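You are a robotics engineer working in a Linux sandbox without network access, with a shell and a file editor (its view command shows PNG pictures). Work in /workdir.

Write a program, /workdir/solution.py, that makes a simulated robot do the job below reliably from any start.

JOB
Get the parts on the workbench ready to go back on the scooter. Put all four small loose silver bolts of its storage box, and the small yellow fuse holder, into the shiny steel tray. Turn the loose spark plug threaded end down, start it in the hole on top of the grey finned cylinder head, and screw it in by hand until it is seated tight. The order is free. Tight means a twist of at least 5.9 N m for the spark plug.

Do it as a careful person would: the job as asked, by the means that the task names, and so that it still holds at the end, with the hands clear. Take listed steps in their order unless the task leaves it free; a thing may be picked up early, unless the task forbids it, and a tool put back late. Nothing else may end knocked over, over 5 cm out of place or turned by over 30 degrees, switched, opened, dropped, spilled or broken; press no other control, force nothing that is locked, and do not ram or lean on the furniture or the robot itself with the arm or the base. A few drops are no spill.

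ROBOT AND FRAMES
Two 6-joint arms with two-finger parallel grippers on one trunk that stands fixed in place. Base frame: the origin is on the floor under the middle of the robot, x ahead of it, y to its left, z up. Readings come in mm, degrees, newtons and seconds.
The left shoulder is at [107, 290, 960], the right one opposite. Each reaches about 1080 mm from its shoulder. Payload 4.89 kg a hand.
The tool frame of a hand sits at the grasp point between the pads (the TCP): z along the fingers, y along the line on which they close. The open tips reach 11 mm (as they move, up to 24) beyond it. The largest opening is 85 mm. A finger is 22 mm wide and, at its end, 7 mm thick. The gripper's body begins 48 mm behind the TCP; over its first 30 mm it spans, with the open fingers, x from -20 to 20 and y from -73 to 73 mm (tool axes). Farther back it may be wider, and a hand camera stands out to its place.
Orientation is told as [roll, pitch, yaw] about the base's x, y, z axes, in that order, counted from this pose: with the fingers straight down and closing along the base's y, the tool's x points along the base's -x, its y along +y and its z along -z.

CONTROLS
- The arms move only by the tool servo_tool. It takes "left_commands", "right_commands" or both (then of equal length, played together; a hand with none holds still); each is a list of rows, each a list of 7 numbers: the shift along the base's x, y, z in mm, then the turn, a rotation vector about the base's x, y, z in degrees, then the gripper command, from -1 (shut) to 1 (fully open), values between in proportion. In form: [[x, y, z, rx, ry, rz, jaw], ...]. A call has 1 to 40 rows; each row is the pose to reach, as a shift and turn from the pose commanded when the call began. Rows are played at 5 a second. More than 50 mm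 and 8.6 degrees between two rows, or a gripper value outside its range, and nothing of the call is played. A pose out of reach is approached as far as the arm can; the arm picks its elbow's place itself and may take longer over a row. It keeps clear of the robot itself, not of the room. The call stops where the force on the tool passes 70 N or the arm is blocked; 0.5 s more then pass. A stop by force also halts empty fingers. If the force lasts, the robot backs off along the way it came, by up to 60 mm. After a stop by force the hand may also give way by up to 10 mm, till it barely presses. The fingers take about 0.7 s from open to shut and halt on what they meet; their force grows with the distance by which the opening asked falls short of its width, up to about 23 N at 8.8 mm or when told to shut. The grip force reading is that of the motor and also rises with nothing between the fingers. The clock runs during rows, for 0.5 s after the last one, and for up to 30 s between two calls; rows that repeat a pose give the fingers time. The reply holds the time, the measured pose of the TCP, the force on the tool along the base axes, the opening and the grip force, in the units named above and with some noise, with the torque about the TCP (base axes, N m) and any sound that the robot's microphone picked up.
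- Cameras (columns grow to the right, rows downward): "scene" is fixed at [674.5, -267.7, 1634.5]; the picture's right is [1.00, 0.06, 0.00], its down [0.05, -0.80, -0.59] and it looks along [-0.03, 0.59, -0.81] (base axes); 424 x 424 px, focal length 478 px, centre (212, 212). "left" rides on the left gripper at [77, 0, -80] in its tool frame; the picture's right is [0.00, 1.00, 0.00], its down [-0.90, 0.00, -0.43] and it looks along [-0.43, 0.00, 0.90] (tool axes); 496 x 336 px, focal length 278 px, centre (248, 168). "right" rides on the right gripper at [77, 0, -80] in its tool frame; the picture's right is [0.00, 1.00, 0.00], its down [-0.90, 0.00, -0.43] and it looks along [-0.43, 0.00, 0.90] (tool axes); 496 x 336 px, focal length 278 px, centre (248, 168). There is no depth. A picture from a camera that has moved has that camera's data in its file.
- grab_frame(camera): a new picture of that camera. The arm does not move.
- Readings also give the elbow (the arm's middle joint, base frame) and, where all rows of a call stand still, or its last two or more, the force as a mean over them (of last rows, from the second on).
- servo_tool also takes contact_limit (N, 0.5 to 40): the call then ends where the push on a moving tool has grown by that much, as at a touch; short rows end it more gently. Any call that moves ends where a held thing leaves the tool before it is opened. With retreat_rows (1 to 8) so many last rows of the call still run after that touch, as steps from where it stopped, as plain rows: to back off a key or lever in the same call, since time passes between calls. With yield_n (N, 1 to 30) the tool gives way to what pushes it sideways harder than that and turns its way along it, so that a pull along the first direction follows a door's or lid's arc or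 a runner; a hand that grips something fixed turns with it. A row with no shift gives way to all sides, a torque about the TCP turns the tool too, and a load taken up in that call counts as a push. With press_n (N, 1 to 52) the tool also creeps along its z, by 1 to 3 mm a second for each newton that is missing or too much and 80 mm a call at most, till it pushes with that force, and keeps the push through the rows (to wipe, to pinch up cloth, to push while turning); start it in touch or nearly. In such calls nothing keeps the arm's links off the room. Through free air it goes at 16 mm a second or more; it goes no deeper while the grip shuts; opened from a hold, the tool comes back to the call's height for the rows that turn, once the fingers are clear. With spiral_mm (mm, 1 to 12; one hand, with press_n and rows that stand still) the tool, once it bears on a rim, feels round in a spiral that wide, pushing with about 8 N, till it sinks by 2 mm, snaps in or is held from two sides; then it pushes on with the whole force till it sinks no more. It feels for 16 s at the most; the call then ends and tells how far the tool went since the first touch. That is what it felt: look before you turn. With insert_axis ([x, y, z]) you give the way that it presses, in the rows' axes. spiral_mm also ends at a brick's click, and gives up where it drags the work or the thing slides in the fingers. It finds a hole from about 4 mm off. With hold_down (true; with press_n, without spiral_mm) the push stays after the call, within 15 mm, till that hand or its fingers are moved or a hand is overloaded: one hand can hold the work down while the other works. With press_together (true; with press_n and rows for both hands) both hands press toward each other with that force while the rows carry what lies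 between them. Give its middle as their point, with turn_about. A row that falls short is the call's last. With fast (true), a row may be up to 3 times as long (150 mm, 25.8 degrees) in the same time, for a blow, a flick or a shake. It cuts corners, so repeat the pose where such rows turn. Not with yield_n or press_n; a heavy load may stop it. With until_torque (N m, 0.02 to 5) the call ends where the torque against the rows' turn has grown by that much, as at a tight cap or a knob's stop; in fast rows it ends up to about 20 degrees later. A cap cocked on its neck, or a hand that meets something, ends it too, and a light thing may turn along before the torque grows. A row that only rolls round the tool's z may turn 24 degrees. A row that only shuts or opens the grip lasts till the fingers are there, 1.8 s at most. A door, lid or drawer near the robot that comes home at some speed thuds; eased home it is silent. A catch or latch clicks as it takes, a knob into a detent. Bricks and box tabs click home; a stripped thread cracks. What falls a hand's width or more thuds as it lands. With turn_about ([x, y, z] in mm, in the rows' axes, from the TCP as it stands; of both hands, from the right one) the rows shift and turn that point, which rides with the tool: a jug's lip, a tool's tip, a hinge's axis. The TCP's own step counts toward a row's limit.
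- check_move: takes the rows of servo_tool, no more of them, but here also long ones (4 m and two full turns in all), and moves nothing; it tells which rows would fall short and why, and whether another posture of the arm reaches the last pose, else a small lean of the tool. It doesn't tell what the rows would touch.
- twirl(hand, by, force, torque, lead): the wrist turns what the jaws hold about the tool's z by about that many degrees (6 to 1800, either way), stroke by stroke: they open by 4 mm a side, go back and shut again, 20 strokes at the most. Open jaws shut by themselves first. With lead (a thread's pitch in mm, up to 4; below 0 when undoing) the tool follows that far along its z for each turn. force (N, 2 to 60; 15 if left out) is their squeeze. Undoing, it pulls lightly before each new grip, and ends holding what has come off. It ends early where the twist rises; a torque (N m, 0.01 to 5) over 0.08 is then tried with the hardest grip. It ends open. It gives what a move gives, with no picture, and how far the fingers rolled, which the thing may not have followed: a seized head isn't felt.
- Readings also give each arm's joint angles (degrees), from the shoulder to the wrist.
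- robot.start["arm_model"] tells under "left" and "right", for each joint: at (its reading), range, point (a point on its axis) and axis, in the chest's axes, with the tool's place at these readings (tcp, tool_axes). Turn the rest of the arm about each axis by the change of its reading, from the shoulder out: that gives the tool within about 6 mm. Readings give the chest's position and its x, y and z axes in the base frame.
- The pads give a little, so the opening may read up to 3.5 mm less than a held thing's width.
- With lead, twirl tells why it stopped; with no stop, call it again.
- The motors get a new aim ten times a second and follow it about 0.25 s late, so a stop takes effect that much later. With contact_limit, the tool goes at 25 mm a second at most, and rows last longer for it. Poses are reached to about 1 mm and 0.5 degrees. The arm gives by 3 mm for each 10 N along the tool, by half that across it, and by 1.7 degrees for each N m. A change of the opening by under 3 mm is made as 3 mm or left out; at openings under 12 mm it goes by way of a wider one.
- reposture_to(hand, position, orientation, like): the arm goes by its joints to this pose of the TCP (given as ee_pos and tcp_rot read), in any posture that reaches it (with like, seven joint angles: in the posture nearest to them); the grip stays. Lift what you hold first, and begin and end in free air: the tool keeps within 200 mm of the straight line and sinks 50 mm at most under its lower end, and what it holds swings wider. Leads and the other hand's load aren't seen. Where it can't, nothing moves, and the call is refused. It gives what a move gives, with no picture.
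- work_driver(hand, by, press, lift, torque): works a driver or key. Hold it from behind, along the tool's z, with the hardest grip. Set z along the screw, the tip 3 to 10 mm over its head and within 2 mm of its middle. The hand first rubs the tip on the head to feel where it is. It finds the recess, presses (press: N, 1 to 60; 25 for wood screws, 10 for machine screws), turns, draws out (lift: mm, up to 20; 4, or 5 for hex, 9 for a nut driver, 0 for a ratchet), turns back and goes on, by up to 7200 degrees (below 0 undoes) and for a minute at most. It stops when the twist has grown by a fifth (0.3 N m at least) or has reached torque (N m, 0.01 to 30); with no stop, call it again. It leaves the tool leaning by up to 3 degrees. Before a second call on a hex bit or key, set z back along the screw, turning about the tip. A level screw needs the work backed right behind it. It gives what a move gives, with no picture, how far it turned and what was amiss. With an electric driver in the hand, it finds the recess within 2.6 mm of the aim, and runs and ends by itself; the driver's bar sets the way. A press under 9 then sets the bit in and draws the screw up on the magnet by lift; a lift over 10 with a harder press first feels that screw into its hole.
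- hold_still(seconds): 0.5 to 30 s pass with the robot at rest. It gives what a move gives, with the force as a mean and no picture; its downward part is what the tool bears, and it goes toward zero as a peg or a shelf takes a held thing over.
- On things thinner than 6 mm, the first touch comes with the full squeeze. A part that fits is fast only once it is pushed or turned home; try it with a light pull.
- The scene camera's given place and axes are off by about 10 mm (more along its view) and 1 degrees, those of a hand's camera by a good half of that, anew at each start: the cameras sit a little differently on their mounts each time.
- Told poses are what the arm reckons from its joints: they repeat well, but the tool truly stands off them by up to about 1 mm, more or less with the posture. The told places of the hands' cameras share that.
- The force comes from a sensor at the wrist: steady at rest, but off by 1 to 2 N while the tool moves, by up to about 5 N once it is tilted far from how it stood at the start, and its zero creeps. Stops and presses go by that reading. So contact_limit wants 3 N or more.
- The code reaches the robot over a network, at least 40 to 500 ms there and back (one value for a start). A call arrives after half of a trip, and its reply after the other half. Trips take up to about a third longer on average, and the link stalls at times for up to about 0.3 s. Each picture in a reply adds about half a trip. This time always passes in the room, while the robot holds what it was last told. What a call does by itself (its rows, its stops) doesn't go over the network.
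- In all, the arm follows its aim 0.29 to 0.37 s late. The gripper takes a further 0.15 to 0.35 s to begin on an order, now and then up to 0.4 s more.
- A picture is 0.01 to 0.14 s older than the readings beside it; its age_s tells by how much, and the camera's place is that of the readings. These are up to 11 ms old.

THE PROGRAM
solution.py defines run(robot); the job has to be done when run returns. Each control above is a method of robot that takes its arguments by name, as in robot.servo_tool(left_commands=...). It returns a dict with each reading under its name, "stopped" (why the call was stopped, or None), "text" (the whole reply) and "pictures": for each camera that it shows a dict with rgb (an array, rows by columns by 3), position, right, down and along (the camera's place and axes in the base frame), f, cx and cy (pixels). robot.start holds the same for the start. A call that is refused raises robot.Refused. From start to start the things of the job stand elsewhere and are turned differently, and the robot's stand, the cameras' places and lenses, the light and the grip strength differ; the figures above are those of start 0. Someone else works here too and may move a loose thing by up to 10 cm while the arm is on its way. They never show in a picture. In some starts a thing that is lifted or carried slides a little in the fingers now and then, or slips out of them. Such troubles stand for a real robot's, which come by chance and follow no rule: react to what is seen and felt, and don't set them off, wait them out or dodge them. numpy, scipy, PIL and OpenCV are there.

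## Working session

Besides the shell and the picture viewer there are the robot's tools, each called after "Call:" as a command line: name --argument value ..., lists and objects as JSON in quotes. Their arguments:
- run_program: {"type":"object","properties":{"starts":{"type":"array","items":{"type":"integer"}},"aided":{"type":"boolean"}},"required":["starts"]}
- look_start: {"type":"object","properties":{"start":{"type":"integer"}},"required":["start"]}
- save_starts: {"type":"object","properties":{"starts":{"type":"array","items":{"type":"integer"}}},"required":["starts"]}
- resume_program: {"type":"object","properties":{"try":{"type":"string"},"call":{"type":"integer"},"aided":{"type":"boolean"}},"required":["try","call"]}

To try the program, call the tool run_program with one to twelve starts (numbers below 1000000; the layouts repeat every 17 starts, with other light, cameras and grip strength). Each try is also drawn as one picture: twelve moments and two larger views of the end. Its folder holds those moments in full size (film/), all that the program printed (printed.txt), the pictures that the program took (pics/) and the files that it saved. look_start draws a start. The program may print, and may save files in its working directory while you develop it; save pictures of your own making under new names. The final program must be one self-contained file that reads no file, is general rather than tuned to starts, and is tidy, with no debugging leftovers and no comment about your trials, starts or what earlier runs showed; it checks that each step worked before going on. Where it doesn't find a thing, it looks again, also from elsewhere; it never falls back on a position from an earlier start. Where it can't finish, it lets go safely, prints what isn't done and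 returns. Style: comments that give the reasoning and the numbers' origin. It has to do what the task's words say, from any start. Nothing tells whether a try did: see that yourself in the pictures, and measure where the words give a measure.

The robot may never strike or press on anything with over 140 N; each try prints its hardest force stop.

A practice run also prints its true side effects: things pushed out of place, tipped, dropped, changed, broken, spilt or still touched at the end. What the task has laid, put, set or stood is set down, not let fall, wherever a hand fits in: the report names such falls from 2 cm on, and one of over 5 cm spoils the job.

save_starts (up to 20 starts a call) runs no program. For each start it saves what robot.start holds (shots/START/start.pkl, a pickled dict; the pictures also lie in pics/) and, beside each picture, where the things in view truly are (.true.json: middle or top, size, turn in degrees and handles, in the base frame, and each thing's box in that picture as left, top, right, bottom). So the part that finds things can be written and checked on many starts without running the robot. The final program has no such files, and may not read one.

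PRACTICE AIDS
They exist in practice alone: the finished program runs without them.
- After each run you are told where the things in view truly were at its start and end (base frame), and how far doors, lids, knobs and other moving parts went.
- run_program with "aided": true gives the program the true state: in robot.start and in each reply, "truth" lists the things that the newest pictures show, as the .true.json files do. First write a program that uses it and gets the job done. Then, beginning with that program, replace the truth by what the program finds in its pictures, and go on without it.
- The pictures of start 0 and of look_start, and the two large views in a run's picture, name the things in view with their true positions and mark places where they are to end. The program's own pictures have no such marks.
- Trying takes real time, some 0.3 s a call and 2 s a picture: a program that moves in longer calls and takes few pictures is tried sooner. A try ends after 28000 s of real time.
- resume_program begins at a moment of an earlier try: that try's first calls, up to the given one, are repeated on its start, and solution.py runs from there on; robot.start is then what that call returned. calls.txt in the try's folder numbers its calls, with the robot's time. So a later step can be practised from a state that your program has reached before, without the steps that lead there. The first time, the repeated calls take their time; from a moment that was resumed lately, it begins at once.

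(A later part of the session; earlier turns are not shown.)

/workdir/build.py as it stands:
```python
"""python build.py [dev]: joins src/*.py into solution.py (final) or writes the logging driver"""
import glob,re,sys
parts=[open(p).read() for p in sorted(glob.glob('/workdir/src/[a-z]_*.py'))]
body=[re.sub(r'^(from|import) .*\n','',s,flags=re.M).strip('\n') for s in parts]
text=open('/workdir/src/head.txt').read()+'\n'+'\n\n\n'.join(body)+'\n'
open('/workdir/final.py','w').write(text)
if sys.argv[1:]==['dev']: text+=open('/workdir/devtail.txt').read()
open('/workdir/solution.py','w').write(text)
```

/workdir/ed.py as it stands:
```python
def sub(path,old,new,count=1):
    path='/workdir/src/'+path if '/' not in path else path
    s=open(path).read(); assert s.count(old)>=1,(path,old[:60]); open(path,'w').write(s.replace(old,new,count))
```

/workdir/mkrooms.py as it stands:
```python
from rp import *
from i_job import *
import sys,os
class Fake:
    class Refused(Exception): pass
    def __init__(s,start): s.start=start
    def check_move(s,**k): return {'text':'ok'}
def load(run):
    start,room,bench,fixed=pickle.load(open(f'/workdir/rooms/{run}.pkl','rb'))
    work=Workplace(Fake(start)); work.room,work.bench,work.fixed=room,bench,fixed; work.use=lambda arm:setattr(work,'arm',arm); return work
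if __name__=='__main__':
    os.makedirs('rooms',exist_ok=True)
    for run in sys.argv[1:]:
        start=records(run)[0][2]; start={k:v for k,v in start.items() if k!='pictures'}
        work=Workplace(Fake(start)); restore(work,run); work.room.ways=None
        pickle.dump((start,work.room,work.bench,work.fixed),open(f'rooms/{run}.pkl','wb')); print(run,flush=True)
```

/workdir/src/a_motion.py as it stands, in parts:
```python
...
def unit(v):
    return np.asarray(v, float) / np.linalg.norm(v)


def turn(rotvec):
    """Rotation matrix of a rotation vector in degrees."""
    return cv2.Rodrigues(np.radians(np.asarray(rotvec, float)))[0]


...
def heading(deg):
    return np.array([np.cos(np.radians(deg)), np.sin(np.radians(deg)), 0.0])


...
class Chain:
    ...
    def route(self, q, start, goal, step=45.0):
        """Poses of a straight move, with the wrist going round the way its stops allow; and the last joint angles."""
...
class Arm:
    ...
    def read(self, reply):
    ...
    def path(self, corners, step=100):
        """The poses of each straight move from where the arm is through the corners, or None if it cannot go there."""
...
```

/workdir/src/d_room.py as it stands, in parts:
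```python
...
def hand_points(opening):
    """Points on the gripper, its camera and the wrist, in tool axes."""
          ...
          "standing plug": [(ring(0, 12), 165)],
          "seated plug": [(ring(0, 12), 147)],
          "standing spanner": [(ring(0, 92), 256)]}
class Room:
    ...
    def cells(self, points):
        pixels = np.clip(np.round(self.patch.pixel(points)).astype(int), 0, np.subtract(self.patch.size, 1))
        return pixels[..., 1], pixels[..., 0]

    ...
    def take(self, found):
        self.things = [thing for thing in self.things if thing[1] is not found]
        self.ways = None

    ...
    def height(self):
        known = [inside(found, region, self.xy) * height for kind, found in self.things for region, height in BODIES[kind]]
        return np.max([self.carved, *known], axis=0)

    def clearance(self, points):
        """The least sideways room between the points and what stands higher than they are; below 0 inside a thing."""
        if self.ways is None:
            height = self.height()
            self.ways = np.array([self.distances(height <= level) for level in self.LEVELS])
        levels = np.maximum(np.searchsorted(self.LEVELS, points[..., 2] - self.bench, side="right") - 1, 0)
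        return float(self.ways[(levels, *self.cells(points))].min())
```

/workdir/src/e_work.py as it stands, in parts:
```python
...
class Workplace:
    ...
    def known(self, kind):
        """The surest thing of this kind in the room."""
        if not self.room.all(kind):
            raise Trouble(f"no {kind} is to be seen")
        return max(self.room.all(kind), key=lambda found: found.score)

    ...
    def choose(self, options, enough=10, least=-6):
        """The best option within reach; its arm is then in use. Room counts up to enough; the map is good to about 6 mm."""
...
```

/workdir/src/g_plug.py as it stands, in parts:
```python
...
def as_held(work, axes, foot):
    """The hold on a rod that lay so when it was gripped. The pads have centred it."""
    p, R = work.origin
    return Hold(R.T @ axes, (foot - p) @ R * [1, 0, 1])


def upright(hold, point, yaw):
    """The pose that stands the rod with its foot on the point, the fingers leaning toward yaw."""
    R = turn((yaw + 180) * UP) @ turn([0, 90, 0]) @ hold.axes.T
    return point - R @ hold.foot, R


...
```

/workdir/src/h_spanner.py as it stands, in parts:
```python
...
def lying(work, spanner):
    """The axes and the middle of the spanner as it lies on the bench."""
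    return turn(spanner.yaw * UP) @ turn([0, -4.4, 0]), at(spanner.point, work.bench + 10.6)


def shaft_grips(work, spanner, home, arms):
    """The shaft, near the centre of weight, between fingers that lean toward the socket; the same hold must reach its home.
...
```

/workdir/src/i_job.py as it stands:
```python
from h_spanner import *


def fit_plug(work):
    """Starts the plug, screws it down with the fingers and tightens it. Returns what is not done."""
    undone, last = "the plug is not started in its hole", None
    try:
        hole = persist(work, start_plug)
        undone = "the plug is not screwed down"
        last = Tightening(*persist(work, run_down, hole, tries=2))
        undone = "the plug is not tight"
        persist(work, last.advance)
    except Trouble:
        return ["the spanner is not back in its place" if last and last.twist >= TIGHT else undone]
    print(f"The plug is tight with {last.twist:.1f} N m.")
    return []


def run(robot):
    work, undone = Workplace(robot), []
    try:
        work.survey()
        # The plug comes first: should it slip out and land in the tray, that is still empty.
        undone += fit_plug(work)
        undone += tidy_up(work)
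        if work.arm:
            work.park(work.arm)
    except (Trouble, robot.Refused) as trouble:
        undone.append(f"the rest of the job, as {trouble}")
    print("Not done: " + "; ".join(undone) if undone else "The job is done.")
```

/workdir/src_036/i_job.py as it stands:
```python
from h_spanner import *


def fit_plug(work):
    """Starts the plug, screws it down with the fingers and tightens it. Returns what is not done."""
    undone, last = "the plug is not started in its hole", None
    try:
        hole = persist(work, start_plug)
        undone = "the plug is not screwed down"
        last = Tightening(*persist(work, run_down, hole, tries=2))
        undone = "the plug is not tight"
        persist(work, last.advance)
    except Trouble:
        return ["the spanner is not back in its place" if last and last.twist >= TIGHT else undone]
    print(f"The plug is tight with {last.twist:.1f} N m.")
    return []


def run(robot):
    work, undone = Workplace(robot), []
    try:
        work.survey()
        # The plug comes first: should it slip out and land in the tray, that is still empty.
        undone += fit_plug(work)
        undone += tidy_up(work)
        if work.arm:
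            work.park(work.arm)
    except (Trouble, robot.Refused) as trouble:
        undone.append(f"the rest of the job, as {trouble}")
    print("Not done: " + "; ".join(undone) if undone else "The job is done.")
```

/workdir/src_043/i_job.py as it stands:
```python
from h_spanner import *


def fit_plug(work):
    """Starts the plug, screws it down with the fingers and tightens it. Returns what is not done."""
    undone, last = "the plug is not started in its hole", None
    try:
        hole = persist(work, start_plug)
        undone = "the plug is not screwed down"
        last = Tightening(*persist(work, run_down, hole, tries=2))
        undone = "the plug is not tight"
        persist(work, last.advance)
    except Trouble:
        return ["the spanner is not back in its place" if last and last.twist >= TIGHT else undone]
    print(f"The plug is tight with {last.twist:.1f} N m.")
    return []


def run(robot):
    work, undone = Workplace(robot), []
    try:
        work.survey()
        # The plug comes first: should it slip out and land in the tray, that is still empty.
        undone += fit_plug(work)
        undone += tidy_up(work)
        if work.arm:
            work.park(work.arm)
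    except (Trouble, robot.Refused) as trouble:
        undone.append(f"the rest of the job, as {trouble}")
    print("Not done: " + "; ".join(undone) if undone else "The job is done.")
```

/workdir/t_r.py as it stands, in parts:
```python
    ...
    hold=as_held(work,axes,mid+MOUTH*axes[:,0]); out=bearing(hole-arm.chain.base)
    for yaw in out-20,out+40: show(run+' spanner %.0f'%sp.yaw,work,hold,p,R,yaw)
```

```bash
cd /workdir && python - <<'E'
from ed import sub
sub('src/a_motion.py','''        self.low[2], self.low[4] = 14, 20
        # Past these angles the wrist meets the shoulder, the hand the upper arm, and the camera the forearm.
        self.high[2], self.low[3], self.high[4] = 158, 70, 150
''','''        self.low[2], self.low[4], self.high[4] = 14, 20, 160
        self.high[2], self.low[3] = 158, 70                     # past these, the wrist and the hand meet the shoulder
''')
E
python t_r.py > /tmp/new.txt; grep spanner /tmp/new.txt | paste -d'\n' /tmp/old.txt -
```

```text
034_start13 spanner 90 left want -55 0.2s got -55 13 12 26 38 49 58 66 73 77 80 80 80 80 ..80
034_start13 spanner 90 left want -55 0.6s got -90 1  ..0
034_start13 spanner 90 left want 5 0.2s got 5 14 12 26 38 49 58 66 73 77 80 80 80 80 80 ..80
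034_start13 spanner 90 left want 5 0.6s got -90 1  ..0
034_start6 spanner 90 left want -43 0.2s got -43 13 12 26 38 49 58 66 73 77 80 80 80 80 ..80
034_start6 spanner 90 left want -43 0.5s got 37 24 5 10 15 19 22 25 27 27 29 35 41 48 54 61 68 ..95
034_start6 spanner 90 left want 17 0.2s got 17 16 12 26 38 49 58 66 73 77 80 95 95 95 95 95 95 ..95
034_start6 spanner 90 left want 17 0.6s got 17 23 5 10 14 18 21 23 24 29 36 42 49 56 62 69 75 ..95
035_start1 spanner 90 left want -47 0.2s got -47 13 12 26 38 49 58 66 73 77 80 80 80 80 ..80
035_start1 spanner 90 left want -47 0.5s got -47 27 10 22 89 104 104 104 104 104 104 104 104 104 104 104 104 ..104
035_start1 spanner 90 left want 13 0.2s got 13 15 12 26 38 49 58 66 73 77 80 80 80 80 80 80 ..80
035_start1 spanner 90 left want 13 0.6s got -67 22 10 22 89 104 104 104 104 104 104 104 104 104 104 104 104 ..104
035_start2 spanner 90 left want -53 0.2s got -53 13 12 26 38 49 58 66 73 77 80 80 80 80 ..80
035_start2 spanner 90 left want -53 0.5s got -53 25 10 22 89 104 104 104 104 104 104 104 104 104 104 104 104 ..104
035_start2 spanner 90 left want 7 0.2s got 7 14 12 26 38 49 58 66 73 77 80 80 80 80 80 ..80
035_start2 spanner 90 left want 7 0.5s got -73 20 10 22 89 104 104 104 104 104 104 104 104 104 104 104 104 ..104
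035_start3 spanner 90 left want -54 0.2s got -54 13 12 26 38 49 58 66 73 77 80 80 80 80 ..80
035_start3 spanner 90 left want -54 0.5s got -54 25 10 22 229 244 244 244 244 244 244 244 244 244 244 244 244 ..244
035_start3 spanner 90 left want 6 0.2s got 6 14 12 26 38 49 58 66 73 77 80 80 80 80 80 ..80
035_start3 spanner 90 left want 6 0.5s got 46 25 5 10 14 18 22 24 27 28 28 30 36 43 49 55 62 ..95
035_start4 spanner 90 left want -53 0.2s got -53 18 12 26 38 49 58 66 73 77 80 80 80 80 80 80 80 ..80
035_start4 spanner 90 left want -53 0.5s got -53 25 10 22 33 44 54 63 72 80 87 92 95 96 96 96 96 ..96
035_start4 spanner 90 left want 7 0.2s got 7 26 12 26 38 49 58 66 73 77 80 80 80 80 80 80 80 ..80
035_start4 spanner 90 left want 7 0.5s got -73 20 10 22 33 44 54 63 72 80 87 92 95 96 96 96 96 ..96
035_start5 spanner 90 left want -45 0.2s got -45 13 12 26 38 49 58 66 73 77 80 80 80 80 ..80
035_start5 spanner 90 left want -45 0.3s got 35 24 5 10 15 19 22 25 26 27 29 35 41 48 55 61 68 ..95
035_start5 spanner 90 left want 15 0.2s got 15 16 12 26 38 49 58 66 73 77 80 80 135 150 150 150 150 ..150
035_start5 spanner 90 left want 15 0.3s got 55 27 5 9 13 17 20 23 26 27 28 29 30 35 41 47 53 ..94
035_start7 spanner 90 left want -52 0.2s got -52 13 12 26 38 49 58 66 73 77 80 80 80 80 ..80
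035_start7 spanner 90 left want -52 0.4s got -52 26 10 22 89 104 104 104 104 104 104 104 104 104 104 104 104 ..104
035_start7 spanner 90 left want 8 0.2s got 8 15 12 26 38 49 58 66 73 110 135 155 170 180 180 180 ..180
035_start7 spanner 90 left want 8 0.5s got 8 22 5 10 14 18 21 22 27 34 41 47 54 61 105 120 130 ..150
036_start10 spanner 90 left want -54 0.2s got -54 13 12 26 38 49 58 66 73 77 80 80 80 80 ..80
036_start10 spanner 90 left want -54 0.4s got -54 25 10 22 154 169 169 169 169 169 169 169 169 169 169 169 169 ..169
036_start10 spanner 90 left want 6 0.2s got 6 14 12 26 38 49 58 66 73 77 80 80 80 80 80 ..80
036_start10 spanner 90 left want 6 0.4s got -74 20 10 22 154 169 169 169 169 169 169 169 169 169 169 169 169 ..169
036_start11 spanner 90 left want -63 0.2s got -63 17 12 26 38 49 58 66 73 77 80 80 80 80 80 80 80 ..80
036_start11 spanner 90 left want -63 0.3s got -103 14 5 13 26 39 51 62 73 82 89 94 97 97 97 ..97
036_start11 spanner 90 left want -3 0.2s got -3 25 12 26 38 49 58 66 73 77 80 80 80 80 80 80 80 ..80
036_start11 spanner 90 left want -3 0.3s got -43 28 10 22 33 44 54 63 72 80 87 92 95 96 96 96 96 ..96
036_start12 spanner 134 left want -34 0.2s got -74 13 12 26 38 49 58 66 73 77 80 80 80 80 ..80
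036_start12 spanner 134 left want -34 0.3s got -74 17 5 10 21 31 41 51 60 69 77 84 89 94 96 97 97 ..97
036_start12 spanner 134 left want 26 0.2s got 26 13 12 26 38 49 58 66 73 77 80 80 80 80 ..80
036_start12 spanner 134 left want 26 0.3s got -54 15 5 11 24 36 108 123 123 123 123 123 123 123 123 123 ..123
036_start14 spanner 90 left want -40 0.2s got -40 13 12 26 38 49 58 66 73 77 80 80 80 80 ..80
036_start14 spanner 90 left want -40 0.3s got 40 25 5 10 14 18 22 24 26 28 28 32 38 44 50 57 63 ..95
036_start14 spanner 90 left want 20 0.2s got 20 16 12 26 38 49 58 66 73 77 80 80 80 80 80 80 80 ..80
036_start14 spanner 90 left want 20 0.3s got 60 27 5 9 13 17 20 23 25 27 28 29 29 34 40 46 52 ..94
036_start15 spanner 90 left want -37 0.2s got -37 13 12 26 38 49 58 66 73 77 80 80 80 80 ..80
036_start15 spanner 90 left want -37 0.3s got -37 30 10 22 33 104 119 119 119 119 119 119 119 119 119 119 119 ..119
036_start15 spanner 90 left want 23 0.2s got 23 17 12 26 38 49 58 66 73 77 80 80 80 80 80 80 80 ..80
036_start15 spanner 90 left want 23 0.3s got 23 23 5 10 15 19 22 24 25 28 34 41 47 54 61 68 74 ..95
036_start16 spanner 90 left want -58 0.2s got -58 18 12 26 49 64 64 66 73 77 80 80 80 80 80 80 80 ..80
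036_start16 spanner 90 left want -58 0.3s got -58 24 10 22 34 49 59 63 72 80 87 92 95 96 96 96 96 ..96
036_start16 spanner 90 left want 2 0.2s got 2 26 12 26 49 64 64 66 73 77 80 80 80 80 80 80 80 ..80
036_start16 spanner 90 left want 2 0.3s got -38 29 10 22 34 49 59 63 72 80 87 92 95 96 96 96 96 ..96
036_start8 spanner 90 left want -58 0.2s got -98 13 12 26 38 49 58 66 73 77 80 80 80 80 ..80
036_start8 spanner 90 left want -58 0.3s got -98 15 5 11 236 251 251 251 251 251 251 251 251 251 251 251 ..251
036_start8 spanner 90 left want 2 0.3s got 2 14 97 97 97 97 97 97 97 97 97 97 97 97 97 ..97
036_start8 spanner 90 left want 2 0.3s got -78 19 10 233 248 248 248 248 248 248 248 248 248 248 248 248 248 ..248
036_start9 spanner 90 left want -43 0.2s got -43 13 12 26 38 49 58 66 73 77 80 80 80 80 ..80
036_start9 spanner 90 left want -43 0.3s got -83 17 10 22 224 239 239 239 239 239 239 239 239 239 239 239 239 ..239
036_start9 spanner 90 left want 17 0.2s got 17 16 12 26 38 49 58 66 73 77 80 95 95 95 95 95 95 ..95
036_start9 spanner 90 left want 17 0.3s got -63 23 10 22 224 239 239 239 239 239 239 239 239 239 239 239 239 ..239
```

```bash
cd /workdir && python - <<'E'
from ed import sub
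sub('src/g_plug.py','''    for off, share in product((0, 40, -40, 80, -80), (1, 0.5, 0)):
        # This share of the rod's rise comes before the hand turns about the upright.
        legs = arm.path([lying, (p + 40 * UP, turn(share * pitch) @ R), (p + 80 * UP, upright(hold, p, yaw + off)[1])])
        poses, z, cost = [], p[2], abs(off)
        for k, (_, Rk) in enumerate(legs[1] + legs[2] if legs else ()):
''','''    for off, rows in product((0, 40, -40, 80, -80), (12, 6, 0)):
        # Twelve rows would raise it without any turn about the upright; after so many of them the hand goes the straight way.
        tilts = [(p + 5 * k * UP, turn(pitch * k / 12) @ R) for k in range(1, rows + 1)]
        legs = arm.path([lying, *tilts, (p + 80 * UP, upright(hold, p, yaw + off)[1])])
        poses, z, cost = [], p[2], abs(off)
        for k, (_, Rk) in enumerate(tilts + legs[-1] if legs else ()):
''')
E
python t_r.py > /tmp/new.txt; grep spanner /tmp/new.txt | paste -d'\n' /tmp/old.txt - | cut -c1-130; grep plug /tmp/new.txt | cut -c1-130
```

```text
034_start13 spanner 90 left want -55 0.2s got -55 13 12 26 38 49 58 66 73 77 80 80 80 80 ..80
034_start13 spanner 90 left want -55 0.5s got 25 22 10 15 19 22 24 26 27 34 40 47 54 61 67 74 80 ..95
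034_start13 spanner 90 left want 5 0.2s got 5 14 12 26 38 49 58 66 73 77 80 80 80 80 80 ..80
034_start13 spanner 90 left want 5 0.5s got 45 24 10 14 18 22 24 27 28 28 31 37 43 49 56 62 69 ..95
034_start6 spanner 90 left want -43 0.2s got -43 13 12 26 38 49 58 66 73 77 80 80 80 80 ..80
034_start6 spanner 90 left want -43 0.6s got -3 21 9 13 16 19 24 30 37 43 67 82 92 92 92 92 92 ..95
034_start6 spanner 90 left want 17 0.2s got 17 16 12 26 38 49 58 66 73 77 80 95 95 95 95 95 95 ..95
034_start6 spanner 90 left want 17 0.6s got 17 22 10 14 18 21 23 24 29 36 42 49 56 62 69 75 81 ..95
035_start1 spanner 90 left want -47 0.2s got -47 13 12 26 38 49 58 66 73 77 80 80 80 80 ..80
035_start1 spanner 90 left want -47 0.6s got -47 25 12 26 90 105 105 105 105 105 105 105 105 105 105 105 105 ..105
035_start1 spanner 90 left want 13 0.2s got 13 15 12 26 38 49 58 66 73 77 80 80 80 80 80 80 ..80
035_start1 spanner 90 left want 13 0.6s got -67 20 12 26 90 105 105 105 105 105 105 105 105 105 105 105 105 ..105
035_start2 spanner 90 left want -53 0.2s got -53 13 12 26 38 49 58 66 73 77 80 80 80 80 ..80
035_start2 spanner 90 left want -53 0.4s got -53 23 12 26 90 105 105 105 105 105 105 105 105 105 105 105 105 ..105
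035_start2 spanner 90 left want 7 0.2s got 7 14 12 26 38 49 58 66 73 77 80 80 80 80 80 ..80
035_start2 spanner 90 left want 7 0.4s got -73 18 12 26 90 105 105 105 105 105 105 105 105 105 105 105 105 ..105
035_start3 spanner 90 left want -54 0.2s got -54 13 12 26 38 49 58 66 73 77 80 80 80 80 ..80
035_start3 spanner 90 left want -54 0.3s got -54 23 12 26 225 240 240 240 240 240 240 240 240 240 240 240 240 ..240
035_start3 spanner 90 left want 6 0.2s got 6 14 12 26 38 49 58 66 73 77 80 80 80 80 80 ..80
035_start3 spanner 90 left want 6 0.3s got 46 24 10 14 18 22 24 27 28 28 30 36 43 49 55 62 68 ..95
035_start4 spanner 90 left want -53 0.2s got -53 18 12 26 38 49 58 66 73 77 80 80 80 80 80 80 80 ..80
035_start4 spanner 90 left want -53 0.3s got -53 23 12 26 38 50 62 72 81 88 93 96 96 96 96 96 96 ..96
035_start4 spanner 90 left want 7 0.2s got 7 26 12 26 38 49 58 66 73 77 80 80 80 80 80 80 80 ..80
035_start4 spanner 90 left want 7 0.3s got -73 18 12 26 38 50 62 72 81 88 93 96 96 96 96 96 96 ..96
035_start5 spanner 90 left want -45 0.2s got -45 13 12 26 38 49 58 66 73 77 80 80 80 80 ..80
035_start5 spanner 90 left want -45 0.3s got -5 20 9 13 16 20 26 33 40 47 54 61 68 75 81 86 128 ..143
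035_start5 spanner 90 left want 15 0.2s got 15 16 12 26 38 49 58 66 73 77 80 80 135 150 150 150 150 ..150
035_start5 spanner 90 left want 15 0.4s got 55 26 9 13 17 20 23 26 27 28 29 30 35 41 47 53 59 ..94
035_start7 spanner 90 left want -52 0.2s got -52 13 12 26 38 49 58 66 73 77 80 80 80 80 ..80
035_start7 spanner 90 left want -52 0.3s got -52 24 12 26 85 100 100 100 100 100 100 100 100 100 100 100 100 ..100
035_start7 spanner 90 left want 8 0.2s got 8 15 12 26 38 49 58 66 73 110 135 155 170 180 180 180 ..180
035_start7 spanner 90 left want 8 0.4s got 8 21 10 14 18 21 22 27 34 41 47 54 61 105 120 130 130 ..150
036_start10 spanner 90 left want -54 0.2s got -54 13 12 26 38 49 58 66 73 77 80 80 80 80 ..80
036_start10 spanner 90 left want -54 0.3s got -54 23 12 26 150 165 165 165 165 165 165 165 165 165 165 165 165 ..165
036_start10 spanner 90 left want 6 0.2s got 6 14 12 26 38 49 58 66 73 77 80 80 80 80 80 ..80
036_start10 spanner 90 left want 6 0.3s got -74 18 12 26 150 165 165 165 165 165 165 165 165 165 165 165 165 ..165
036_start11 spanner 90 left want -63 0.2s got -63 17 12 26 38 49 58 66 73 77 80 80 80 80 80 80 80 ..80
036_start11 spanner 90 left want -63 0.3s got -63 21 12 26 38 50 62 72 81 88 93 96 96 96 96 96 96 ..96
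036_start11 spanner 90 left want -3 0.2s got -3 25 12 26 38 49 58 66 73 77 80 80 80 80 80 80 80 ..80
036_start11 spanner 90 left want -3 0.3s got -43 26 12 26 38 50 62 72 81 88 93 96 96 96 96 96 96 ..96
036_start12 spanner 134 left want -34 0.2s got -74 13 12 26 38 49 58 66 73 77 80 80 80 80 ..80
036_start12 spanner 134 left want -34 0.3s got -34 17 12 26 38 107 122 122 122 122 122 122 122 122 122 122 122 ..122
036_start12 spanner 134 left want 26 0.2s got 26 13 12 26 38 49 58 66 73 77 80 80 80 80 ..80
036_start12 spanner 134 left want 26 0.3s got -14 22 12 26 38 107 122 122 122 122 122 122 122 122 122 122 122 ..122
036_start14 spanner 90 left want -40 0.2s got -40 13 12 26 38 49 58 66 73 77 80 80 80 80 ..80
036_start14 spanner 90 left want -40 0.3s got 40 24 10 14 18 22 24 26 28 28 32 38 44 50 57 63 69 ..95
036_start14 spanner 90 left want 20 0.2s got 20 16 12 26 38 49 58 66 73 77 80 80 80 80 80 80 80 ..80
036_start14 spanner 90 left want 20 0.3s got 60 26 9 13 17 20 23 25 27 28 29 29 34 40 46 52 58 ..94
036_start15 spanner 90 left want -37 0.2s got -37 13 12 26 38 49 58 66 73 77 80 80 80 80 ..80
036_start15 spanner 90 left want -37 0.3s got -37 28 12 26 38 102 117 117 117 117 117 117 117 117 117 117 117 ..117
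036_start15 spanner 90 left want 23 0.2s got 23 17 12 26 38 49 58 66 73 77 80 80 80 80 80 80 80 ..80
036_start15 spanner 90 left want 23 0.4s got 23 22 10 15 19 22 24 25 28 34 41 47 54 61 68 74 80 ..95
036_start16 spanner 90 left want -58 0.2s got -58 18 12 26 49 64 64 66 73 77 80 80 80 80 80 80 80 ..80
036_start16 spanner 90 left want -58 0.3s got -58 22 12 26 50 65 65 72 81 88 93 96 96 96 96 96 96 ..96
036_start16 spanner 90 left want 2 0.2s got 2 26 12 26 49 64 64 66 73 77 80 80 80 80 80 80 80 ..80
036_start16 spanner 90 left want 2 0.3s got -38 27 12 26 50 65 65 72 81 88 93 96 96 96 96 96 96 ..96
036_start8 spanner 90 left want -58 0.2s got -98 13 12 26 38 49 58 66 73 77 80 80 80 80 ..80
036_start8 spanner 90 left want -58 0.3s got -98 14 11 24 227 242 242 242 242 242 242 242 242 242 242 ..242
036_start8 spanner 90 left want 2 0.3s got 2 14 97 97 97 97 97 97 97 97 97 97 97 97 97 ..97
036_start8 spanner 90 left want 2 0.4s got -78 17 12 233 248 248 248 248 248 248 248 248 248 248 248 248 248 ..248
036_start9 spanner 90 left want -43 0.2s got -43 13 12 26 38 49 58 66 73 77 80 80 80 80 ..80
036_start9 spanner 90 left want -43 0.3s got -83 15 12 26 220 235 235 235 235 235 235 235 235 235 235 235 ..235
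036_start9 spanner 90 left want 17 0.2s got 17 16 12 26 38 49 58 66 73 77 80 95 95 95 95 95 95 ..95
036_start9 spanner 90 left want 17 0.4s got -63 21 12 26 220 235 235 235 235 235 235 235 235 235 235 235 235 ..235
034_start13 plug 1 right want 40 0.4s got 40 23 5 7 9 11 13 16 18 21 24 27 30 34 37 40 44 ..56
034_start6 plug 1 right want 65 0.4s got 65 22 6 8 11 13 16 19 22 25 28 31 35 38 42 45 48 ..56
035_start1 plug 1 left want -7 0.5s got -7 24 5 6 8 9 11 14 16 18 21 24 27 30 33 37 40 ..55
035_start2 plug 3 right want 49 0.4s got 49 23 6 7 9 12 14 16 19 22 25 28 31 34 38 41 44 ..56
035_start3 plug 1 right want 45 0.3s got 45 23 5 7 9 11 14 16 19 22 24 28 31 34 37 41 44 ..56
035_start4 plug 2 right want 49 0.3s got 49 23 6 7 9 12 14 16 19 22 25 28 31 34 38 41 44 ..56
035_start5 plug 1 left want -5 0.2s got -5 24 5 6 8 9 11 13 16 18 21 24 27 30 33 37 40 ..55
035_start7 plug 1 left want -12 0.3s got -12 24 5 6 8 10 11 14 16 18 21 24 27 30 34 37 40 ..55
036_start11 plug 1 right want 46 0.3s got 46 23 6 7 9 11 14 16 19 22 25 28 31 34 38 41 44 ..56
036_start12 plug 47 left want 6 0.3s got 6 23 5 7 9 11 13 16 19 21 24 27 30 34 37 41 44 ..56
036_start14 plug 1 left want 0 0.3s got 0 24 5 6 13 13 13 13 16 18 21 24 27 30 33 37 40 ..55
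036_start15 plug 1 right want 65 0.2s got 65 22 6 8 11 13 16 19 22 25 28 32 35 38 42 45 48 ..56
036_start8 plug -1 right want 48 0.3s got 48 23 6 7 9 12 14 17 19 22 25 28 31 35 38 41 45 ..56
036_start9 plug 1 right want 65 0.3s got 65 22 6 8 11 13 16 19 22 25 28 32 35 38 42 45 48 ..56
```

```bash
cd /workdir && cat > t_q.py <<'E'
from mkrooms import *
np.set_printoptions(precision=0,suppress=True,linewidth=220)
def put(work,arm,p,R,w,load):
    arm.q=arm.chain.route(arm.q,(arm.p,arm.R),(p,R))[1]; arm.p,arm.R,arm.width=p,R,w; arm.load=(load-p)@R; work.origin=p,R
run='035_start3'
work=load(run); hole=work.known('head').point; sp=work.known('spanner'); work.fix('seated plug',hole); work.room.take(sp)
o=work.choose(shaft_grips(work,sp,sp,work.arms)); arm=o.arm; p,R=o.poses[0]; p=p+2*R[:,2]
axes,mid=lying(work,sp); put(work,arm,p,R,11.6,mid+SPANNER_OUTLINE@axes.T)
hold=as_held(work,axes,mid+MOUTH*axes[:,0]); axis=hold.axes[:,0]
pitch=unit(np.cross(UP, R @ axis)) * np.degrees(np.arccos(-R[2] @ axis)); print(p,pitch,sp)
hand=hand_points(arm.width); z=p[2]
for k in range(1,13):
    Rk=turn(pitch*k/12)@R; erect=max(-Rk[2]@axis,0)
    P=[hand@Rk.T,arm.load@Rk.T,(arm.load+SLIDE*erect**2*axis)@Rk.T]
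    z=max(z,work.bench+4-np.vstack(P)[:,2].min())
    out=[]
    for Q in P:
        c=[work.room.clearance((at(p,z-3)+q)[None]) for q in Q]; out+=[round(min(c)),at(p,z-3)+Q[np.argmin(c)]]
    print(k,round(z-p[2]),*out)
h=work.room.height(); r,c=work.room.cells(p); im=np.clip(h[r-70:r+70,c-70:c+70]*2.5,0,255).astype(np.uint8)[::-1]
cv2.imwrite('v/h.png',cv2.resize(cv2.applyColorMap(im,cv2.COLORMAP_JET),None,fx=5,fy=5,interpolation=cv2.INTER_NEAREST))
E
python t_q.py
```

```text
[884. 180. 830.] [-94.   1.   0.] Found(score=1.2333432656089987, point=array([890., 206., 811.]), yaw=89.6)
1 12 40 [942. 141. 907.] 3 [980. 135. 816.] 3 [979. 125. 827.]
2 26 42 [942. 151. 925.] 3 [979. 132. 836.] 3 [979. 133. 836.]
3 38 49 [942. 161. 941.] 2 [979. 130. 855.] 3 [979. 125. 867.]
4 50 55 [942. 172. 955.] 2 [979. 129. 874.] 3 [979. 127. 886.]
5 62 65 [942. 182. 967.] 2 [979. 129. 892.] 3 [979. 125. 895.]
6 72 70 [930. 180. 944.] 2 [979. 129. 924.] 2 [979. 128. 911.]
7 81 75 [930. 186. 953.] 3 [979. 125. 934.] 3 [979. 132. 925.]
8 88 79 [930. 192. 959.] 2 [979. 129. 948.] 4 [980. 136. 937.]
9 93 82 [903. 160. 912.] 4 [980. 134. 960.] 10 [980. 140. 946.]
10 96 82 [903. 159. 918.] 10 [980. 140. 969.] 14 [980. 144. 953.]
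11 96 82 [903. 158. 921.] 16 [980. 146. 974.] 20 [980. 149. 956.]
12 96 82 [903. 158. 924.] 22 [980. 154. 978.] 22 [980. 154. 960.]
```

```bash
cd /workdir && python - <<'E'
from ed import sub
sub('t_r.py','''    for yaw in out-20,out+40:''','''    points = arm.p + 3 * UP + np.vstack([hand_points(11.6), arm.load]) @ arm.R.T
    shift = max([np.zeros(3)] + [18 * heading(angle) for angle in range(0, 360, 30)], key=lambda shift: min(work.room.clearance(points + shift), 5))
    p=p+shift+3*UP*shift.any(); print(shift,work.room.clearance(points + shift))
    for yaw in out-20,out+40:''')
E
python t_r.py | grep -v plug| cut -c1-130
```

```text
034_start13 spanner 90 left want -55 0.5s got 25 22 10 15 19 22 24 26 27 34 40 47 54 61 67 74 80 ..95
034_start13 spanner 90 left want 5 0.5s got 45 24 10 14 18 22 24 27 28 28 31 37 43 49 56 62 69 ..95
034_start6 spanner 90 left want -43 0.6s got -3 21 9 13 16 19 24 30 37 43 67 82 92 92 92 92 92 ..95
034_start6 spanner 90 left want 17 0.6s got 17 22 10 14 18 21 23 24 29 36 42 49 56 62 69 75 81 ..95
035_start1 spanner 90 left want -47 0.6s got -47 25 12 26 90 105 105 105 105 105 105 105 105 105 105 105 105 ..105
035_start1 spanner 90 left want 13 0.6s got -67 20 12 26 90 105 105 105 105 105 105 105 105 105 105 105 105 ..105
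035_start2 spanner 90 left want -53 0.6s got -53 23 12 26 90 105 105 105 105 105 105 105 105 105 105 105 105 ..105
035_start2 spanner 90 left want 7 0.6s got -73 18 12 26 90 105 105 105 105 105 105 105 105 105 105 105 105 ..105
035_start3 spanner 90 left want -54 0.6s got -54 23 12 26 225 240 240 240 240 240 240 240 240 240 240 240 240 ..240
035_start3 spanner 90 left want 6 0.6s got 46 24 10 14 18 22 24 27 28 28 30 36 43 49 55 62 68 ..95
035_start4 spanner 90 left want -53 0.6s got -53 23 12 26 38 50 62 72 81 88 93 96 96 96 96 96 96 ..96
035_start4 spanner 90 left want 7 0.6s got -73 18 12 26 38 50 62 72 81 88 93 96 96 96 96 96 96 ..96
035_start5 spanner 90 left want -45 0.6s got -5 20 9 13 16 20 26 33 40 47 54 61 68 75 81 86 128 ..143
035_start5 spanner 90 left want 15 0.6s got 55 26 9 13 17 20 23 26 27 28 29 30 35 41 47 53 59 ..94
035_start7 spanner 90 left want -52 0.6s got -52 24 12 26 85 100 100 100 100 100 100 100 100 100 100 100 100 ..100
035_start7 spanner 90 left want 8 0.6s got 8 21 10 14 18 21 22 27 34 41 47 54 61 105 120 130 130 ..150
036_start10 spanner 90 left want -54 0.6s got -54 23 12 26 150 165 165 165 165 165 165 165 165 165 165 165 165 ..165
036_start10 spanner 90 left want 6 0.6s got -74 18 12 26 150 165 165 165 165 165 165 165 165 165 165 165 165 ..165
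036_start11 spanner 90 left want -63 0.6s got -63 21 12 26 38 50 62 72 81 88 93 96 96 96 96 96 96 ..96
036_start11 spanner 90 left want -3 0.7s got -43 26 12 26 38 50 62 72 81 88 93 96 96 96 96 96 96 ..96
036_start12 spanner 134 left want -34 0.6s got -34 17 12 26 38 107 122 122 122 122 122 122 122 122 122 122 122 ..122
036_start12 spanner 134 left want 26 0.7s got -14 22 12 26 38 107 122 122 122 122 122 122 122 122 122 122 122 ..122
036_start14 spanner 90 left want -40 0.6s got 40 24 10 14 18 22 24 26 28 28 32 38 44 50 57 63 69 ..95
036_start14 spanner 90 left want 20 0.4s got 60 26 9 13 17 20 23 25 27 28 29 29 34 40 46 52 58 ..94
036_start15 spanner 90 left want -37 0.3s got -37 28 12 26 38 102 117 117 117 117 117 117 117 117 117 117 117 ..117
036_start15 spanner 90 left want 23 0.3s got 23 22 10 15 19 22 24 25 28 34 41 47 54 61 68 74 80 ..95
036_start16 spanner 90 left want -58 0.3s got -58 22 12 26 50 65 65 72 81 88 93 96 96 96 96 96 96 ..96
036_start16 spanner 90 left want 2 0.3s got -38 27 12 26 50 65 65 72 81 88 93 96 96 96 96 96 96 ..96
036_start8 spanner 90 left want -58 0.3s got -98 14 11 24 227 242 242 242 242 242 242 242 242 242 242 ..242
036_start8 spanner 90 left want 2 0.3s got -78 17 12 233 248 248 248 248 248 248 248 248 248 248 248 248 248 ..248
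036_start9 spanner 90 left want -43 0.3s got -83 15 12 26 220 235 235 235 235 235 235 235 235 235 235 235 ..235
036_start9 spanner 90 left want 17 0.4s got -63 21 12 26 220 235 235 235 235 235 235 235 235 235 235 235 235 ..235Traceback (most recent call last):
  File "<stdin>", line 2, in <module>
  File "/workdir/ed.py", line 3, in sub
    s=open(path).read(); assert s.count(old)>=1,(path,old[:60]); open(path,'w').write(s.replace(old,new,count))
      ~~~~^^^^^^
FileNotFoundError: [Errno 2] No such file or directory: '/workdir/src/t_r.py'
```

```bash
cd /workdir && cat ed.py; python - <<'E'
s=open('t_r.py').read()
s=s.replace('''    for yaw in out-20,out+40:''','''    points = arm.p + 3 * UP + np.vstack([hand_points(11.6), arm.load]) @ arm.R.T
    shift = max([np.zeros(3)] + [18 * heading(angle) for angle in range(0, 360, 30)], key=lambda shift: min(work.room.clearance(points + shift), 5))
    p=p+shift+3*UP*shift.any(); print(shift,work.room.clearance(points + shift))
    for yaw in out-20,out+40:''')
open('t_r.py','w').write(s)
E
python t_r.py | grep -v plug| cut -c1-130
```

```text
def sub(path,old,new,count=1):
    path='/workdir/src/'+path if '/' not in path else path
    s=open(path).read(); assert s.count(old)>=1,(path,old[:60]); open(path,'w').write(s.replace(old,new,count))
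[ 0. 18.  0.] 11.09999942779541
034_start13 spanner 90 left want -55 0.3s got -55 23 9 23 35 47 59 69 78 85 90 93 93 93 93 93 93 ..93
034_start13 spanner 90 left want 5 0.3s got -35 28 9 23 35 47 59 69 78 85 90 93 93 93 93 93 93 ..94
[ 0. 18.  0.] 11.68139934539795
034_start6 spanner 90 left want -43 0.3s got -43 26 9 23 35 47 59 69 78 85 90 93 93 93 93 93 93 ..93
034_start6 spanner 90 left want 17 0.3s got -63 21 9 23 35 47 59 69 78 85 90 93 93 93 93 93 93 ..93
[ 0. 18.  0.] 11.68139934539795
035_start1 spanner 90 left want -47 0.3s got -47 25 9 23 35 47 59 69 78 85 90 93 93 93 93 93 93 ..93
035_start1 spanner 90 left want 13 0.3s got -67 20 9 23 35 47 59 69 78 85 90 93 93 93 93 93 93 ..93
[ 0. 18.  0.] 11.09999942779541
035_start2 spanner 90 left want -53 0.3s got -53 23 9 23 35 47 59 69 78 85 90 93 93 93 93 93 93 ..93
035_start2 spanner 90 left want 7 0.3s got -73 18 9 23 35 47 59 69 78 85 90 93 93 93 93 93 93 ..93
[ 0. 18.  0.] 11.090700149536133
035_start3 spanner 90 left want -54 0.3s got -54 23 9 23 35 47 59 69 78 85 90 93 93 93 93 93 93 ..93
035_start3 spanner 90 left want 6 0.3s got -34 28 9 23 35 47 59 69 78 85 90 93 93 93 93 93 93 ..94
[ 0. 18.  0.] 11.09999942779541
035_start4 spanner 90 left want -53 0.3s got -53 23 9 23 35 47 59 69 78 85 90 93 93 93 93 93 93 ..93
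035_start4 spanner 90 left want 7 0.3s got -73 18 9 23 35 47 59 69 78 85 90 93 93 93 93 93 93 ..93
[ 0. 18.  0.] 11.090700149536133
035_start5 spanner 90 left want -45 0.3s got -45 26 9 23 35 47 59 69 78 85 90 93 93 93 93 93 93 ..93
035_start5 spanner 90 left want 15 0.3s got -65 20 9 23 35 47 59 69 78 85 90 93 93 93 93 93 93 ..93
[ 0. 18.  0.] 11.09999942779541
035_start7 spanner 90 left want -52 0.3s got -52 24 9 23 35 47 59 69 78 85 90 93 93 93 93 93 93 ..93
035_start7 spanner 90 left want 8 0.3s got -72 18 9 23 35 47 59 69 78 85 90 93 93 93 93 93 93 ..93
[ 0. 18.  0.] 9.29069995880127
036_start10 spanner 90 left want -54 0.3s got -54 23 9 23 35 47 59 69 78 85 90 93 93 93 93 93 93 ..93
036_start10 spanner 90 left want 6 0.3s got -34 28 9 23 35 47 59 69 78 85 90 93 93 93 93 93 93 ..94
[ 0. 18.  0.] 11.68139934539795
036_start11 spanner 90 left want -63 0.3s got -63 21 9 23 35 47 59 69 78 85 90 93 93 93 93 93 93 ..93
036_start11 spanner 90 left want -3 0.3s got -43 26 9 23 35 47 59 69 78 85 90 93 93 93 93 93 93 ..93
[0. 0. 0.] 5.090699672698975
036_start12 spanner 134 left want -34 0.3s got -34 17 12 26 38 107 122 122 122 122 122 122 122 122 122 122 122 ..122
036_start12 spanner 134 left want 26 0.3s got -14 22 12 26 38 107 122 122 122 122 122 122 122 122 122 122 122 ..122
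[ 0. 18.  0.] 11.090700149536133
036_start14 spanner 90 left want -40 0.3s got -40 27 9 23 35 47 59 69 78 85 90 93 93 93 93 93 93 ..93
036_start14 spanner 90 left want 20 0.3s got -60 22 9 23 35 47 59 69 78 85 90 93 93 93 93 93 93 ..93
[ 0. 18.  0.] 11.090700149536133
036_start15 spanner 90 left want -37 0.3s got -37 28 9 23 35 47 59 69 78 85 90 93 93 93 93 93 93 ..93
036_start15 spanner 90 left want 23 0.3s got -57 22 9 23 35 47 59 69 78 85 90 93 93 93 93 93 93 ..93
[ 0. 18.  0.] 11.68139934539795
036_start16 spanner 90 left want -58 0.3s got -58 22 9 23 35 47 59 69 78 85 90 93 93 93 93 93 93 ..93
036_start16 spanner 90 left want 2 0.3s got -38 27 9 23 35 47 59 69 78 85 90 93 93 93 93 93 93 ..98
[ 0. 18.  0.] 9.29069995880127
036_start8 spanner 90 left want -58 0.3s got -58 22 9 23 35 47 59 69 78 85 90 93 93 93 93 93 93 ..93
036_start8 spanner 90 left want 2 0.3s got -38 27 9 23 35 47 59 69 78 85 90 93 93 93 93 93 93 ..93
[ 0. 18.  0.] 9.29069995880127
036_start9 spanner 90 left want -43 0.3s got -43 26 9 23 35 47 59 69 78 85 90 93 93 93 93 93 93 ..93
036_start9 spanner 90 left want 17 0.3s got -63 21 9 23 35 47 59 69 78 85 90 93 93 93 93 93 93 ..93
```

```bash
cd /workdir && python build.py dev && python -c "import ast;ast.parse(open('solution.py').read())" && cat devtail.txt && cat sm.sh
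```

```text
# ---- dev only
import sys; sys.path.insert(0,'/workdir')
from devlog import Spy,log,trace,short,traceback,truth
class _G:
    def __getattr__(s,k): return globals()[k]
    def __setattr__(s,k,v): globals()[k]=v
trace(Workplace,'examine','pick','set_down','let_go')
trace(_G(),'sight_hole','plug_top','find_corners','start_thread','lay_plug_out','stand_up','fit_socket','lever','pull_spanner','lay_spanner','stow','tidy_up','run_down')
_survey=Workplace.survey
def _s(w):
    _survey(w); log('survey',w.bench,[(k,short(f)) for k,f in w.room.things])
Workplace.survey=_s
_run,_print=run,print
def print(*a): log('PRINT',*a); _print(*a)
def run(robot):
    try: _run(Spy(robot))
    except Exception: log(traceback.format_exc()); raise
    log('END')
#!/bin/bash
# one-line summaries of runs
for d in /workdir/runs/$1*; do echo "== $(basename $d) $(tail -1 $d/log.txt | cut -c1-20)"; grep -a "PRINT\|Error\|heard" $d/log.txt | cut -c1-170 | head -${2:-12}; done
```

Call:
run_program --starts '[11,47,39,40]' --aided true

```text
start 11: the program ran to its end; ended at 1117 s after 567 calls; force stops 0; side effects: none; picture: runs/044_start11/film.png
truly, at the start (base frame, mm): box bolt middle [350.0, -307.0, 807.0], turned -93.0 degrees; parts tray middle [450.0, -220.0, 812.0], turned -90.0 degrees; box bolt middle [320.0, -227.0, 807.0], turned -96.0 degrees; box bolt middle [303.0, 35.0, 811.0], turned -102.0 degrees; box bolt middle [373.0, -144.0, 811.0], turned -133.0 degrees; fuse holder middle [365.0, 16.0, 806.0], turned -2.0 degrees; cylinder head middle [650.0, -130.0, 849.0], turned -90.0 degrees; spark plug middle [416.0, -70.0, 808.0], turned -90.0 degrees; drive case cover middle [550.0, 119.0, 813.0], turned -90.0 degrees; 8 mm T-wrench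 middle [565.0, -402.0, 806.0], turned 0.0 degrees; scooter battery middle [670.0, -350.0, 850.0], turned -15.0 degrees; plug spanner middle [740.0, 157.0, 811.0], turned 0.0 degrees
truly, at the end (base frame, mm): box bolt middle [466.0, -177.0, 811.0], turned 0.0 degrees; parts tray middle [450.0, -220.0, 812.0], turned -90.0 degrees; box bolt middle [468.0, -260.0, 811.0], turned -90.0 degrees; box bolt middle [464.0, -220.0, 815.0], turned -163.0 degrees; box bolt middle [429.0, -263.0, 815.0], turned -130.0 degrees; fuse holder middle [431.0, -201.0, 810.0], turned -90.0 degrees; cylinder head middle [650.0, -130.0, 849.0], turned -90.0 degrees; 8 mm T-wrench middle [565.0, -402.0, 806.0], turned 0.0 degrees
truly, parts that move: left bench drawer slides from 0 (shut) to 340 (open) mm: 0 at the start, 0 to 0 on the way, 0 at the end
The plug is tight with 7.5 N m.
With the fuse: it slipped out of the right hand at [386. -76. 866.]
The job is done.

start 47: the program crashed; ended at 486 s after 260 calls; force stops 0; side effects: none; picture: runs/044_start47/film.png
truly, at the start (base frame, mm): box bolt middle [550.0, -307.0, 807.0], turned -93.0 degrees; parts tray middle [650.0, -220.0, 812.0], turned -90.0 degrees; box bolt middle [520.0, -227.0, 807.0], turned -96.0 degrees; box bolt middle [652.0, -5.0, 811.0], turned -148.0 degrees; box bolt middle [523.0, 142.0, 811.0], turned 111.0 degrees; fuse holder middle [451.0, -286.0, 806.0], turned -2.0 degrees; cylinder head middle [850.0, -130.0, 849.0], turned -90.0 degrees; spark plug middle [616.0, -70.0, 808.0], turned -90.0 degrees; drive case cover middle [750.0, 119.0, 813.0], turned -90.0 degrees; 8 mm T-wrench middle [765.0, -402.0, 806.0], turned 0.0 degrees; scooter battery middle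 [870.0, -350.0, 850.0], turned -15.0 degrees
truly, at the end (base frame, mm): box bolt middle [550.0, -307.0, 807.0], turned -93.0 degrees; parts tray middle [650.0, -220.0, 812.0], turned -90.0 degrees; box bolt middle [520.0, -227.0, 807.0], turned -96.0 degrees; box bolt middle [652.0, -5.0, 811.0], turned -148.0 degrees; box bolt middle [523.0, 142.0, 811.0], turned 111.0 degrees; fuse holder middle [451.0, -286.0, 806.0], turned -2.0 degrees; cylinder head middle [850.0, -130.0, 849.0], turned -90.0 degrees
truly, parts that move: left bench drawer slides from 0 (shut) to 340 (open) mm: 0 at the start, 0 to 0 on the way, 0 at the end
Traceback (most recent call last):
  File "solution.py", line 1616, in run
    try: _run(Spy(robot))
         ~~~~^^^^^^^^^^^^
  File "solution.py", line 1592, in run
    undone += fit_plug(work)
              ~~~~~~~~^^^^^^
  File "solution.py", line 1580, in fit_plug
    persist(work, last.advance)
    ~~~~~~~^^^^^^^^^^^^^^^^^^^^
  File "solution.py", line 1019, in persist
    return step(work, *arguments)
  File "solution.py", line 1554, in advance
    hold = take_spanner(work, self.home)
  File "solution.py", line 1417, in take_spanner
    option = work.choose(shaft_grips(work, spanner, home, work.arms))
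  File "solution.py", line 879, in choose
    if not option.arm.hindered(*option.poses):
           ~~~~~~~~~~~~~~~~~~~^^^^^^^^^^^^^^^
  File "solution.py", line 197, in hindered
    way = [pose for leg in self.path(poses, step=45) for pose in leg]
                           ~~~~~~~~~^^^^^^^^^^^^^^^^
TypeError: 'NoneType' object is not iterable

start 39: the program ran to its end; ended at 962 s after 487 calls; force stops 0; side effects: none; picture: runs/044_start39/film.png
truly, at the start (base frame, mm): box bolt middle [400.0, -57.0, 807.0], turned -93.0 degrees; parts tray middle [411.0, -168.0, 812.0], turned 25.0 degrees; box bolt middle [370.0, 23.0, 807.0], turned -96.0 degrees; box bolt middle [308.0, 92.0, 811.0], turned 159.0 degrees; box bolt middle [409.0, 20.0, 811.0], turned -148.0 degrees; fuse holder middle [370.0, 161.0, 806.0], turned -171.0 degrees; cylinder head middle [700.0, 120.0, 849.0], turned -90.0 degrees; scooter battery middle [720.0, -100.0, 850.0], turned -15.0 degrees; 8 mm T-wrench middle [615.0, -152.0, 806.0], turned 0.0 degrees; spark plug middle [466.0, 180.0, 808.0], turned -90.0 degrees; drive case cover middle [600.0, 369.0, 813.0], turned -90.0 degrees; air box lid middle [930.0, -170.0, 871.0], turned -90.0 degrees; air filter box middle [930.0, -150.0, 825.0], turned -90.0 degrees; plug spanner middle [790.0, 407.0, 811.0], turned 0.0 degrees
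truly, at the end (base frame, mm): box bolt middle [362.0, -167.0, 810.0], turned -25.0 degrees; parts tray middle [411.0, -168.0, 812.0], turned 25.0 degrees; box bolt middle [455.0, -168.0, 811.0], turned 26.0 degrees; box bolt middle [419.0, -186.0, 815.0], turned -149.0 degrees; box bolt middle [377.0, -203.0, 815.0], turned -157.0 degrees; fuse holder middle [421.0, -143.0, 810.0], turned -155.0 degrees; cylinder head middle [700.0, 120.0, 849.0], turned -90.0 degrees; drive case cover middle [600.0, 369.0, 813.0], turned -90.0 degrees
truly, parts that move: left bench drawer slides from 0 (shut) to 340 (open) mm: 0 at the start, 0 to 0 on the way, 0 at the end
The plug is tight with 7.5 N m.
The job is done.

start 40: the program ran to its end; ended at 1064 s after 615 calls; force stops 0; side effects: none; picture: runs/044_start40/film.png
truly, at the start (base frame, mm): box bolt middle [350.0, -7.0, 807.0], turned -93.0 degrees; parts tray middle [472.0, 115.0, 812.0], turned -9.0 degrees; box bolt middle [320.0, 73.0, 807.0], turned -96.0 degrees; box bolt middle [301.0, 116.0, 811.0], turned 21.0 degrees; box bolt middle [230.0, 236.0, 811.0], turned 61.0 degrees; fuse holder middle [254.0, 153.0, 806.0], turned -66.0 degrees; cylinder head middle [650.0, 170.0, 849.0], turned -90.0 degrees; drive case cover middle [550.0, 419.0, 813.0], turned -90.0 degrees; plug spanner middle [740.0, 457.0, 811.0], turned 0.0 degrees; scooter battery middle [670.0, -50.0, 850.0], turned -15.0 degrees; 8 mm T-wrench middle [565.0, -102.0, 806.0], turned 0.0 degrees; spark plug middle [416.0, 230.0, 808.0], turned -90.0 degrees; motor oil bottle middle [910.0, 510.0, 911.0], turned -80.0 degrees; funnel middle [890.0, 350.0, 862.0], turned -90.0 degrees
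truly, at the end (base frame, mm): box bolt middle [512.0, 125.0, 811.0], turned 82.0 degrees; parts tray middle [472.0, 115.0, 812.0], turned -9.0 degrees; box bolt middle [509.0, 90.0, 812.0], turned 29.0 degrees; box bolt middle [427.0, 140.0, 815.0], turned 64.0 degrees; box bolt middle [474.0, 134.0, 815.0], turned 8.0 degrees; fuse holder middle [450.0, 100.0, 810.0], turned -8.0 degrees; cylinder head middle [650.0, 170.0, 849.0], turned -90.0 degrees; drive case cover middle [550.0, 419.0, 813.0], turned -90.0 degrees
truly, parts that move: left bench drawer slides from 0 (shut) to 340 (open) mm: 0 at the start, 0 to 0 on the way, 0 at the end
Trouble: the plug is not to be seen near [224. 220. 809.]
The plug is tight with 7.2 N m.
The job is done.
```

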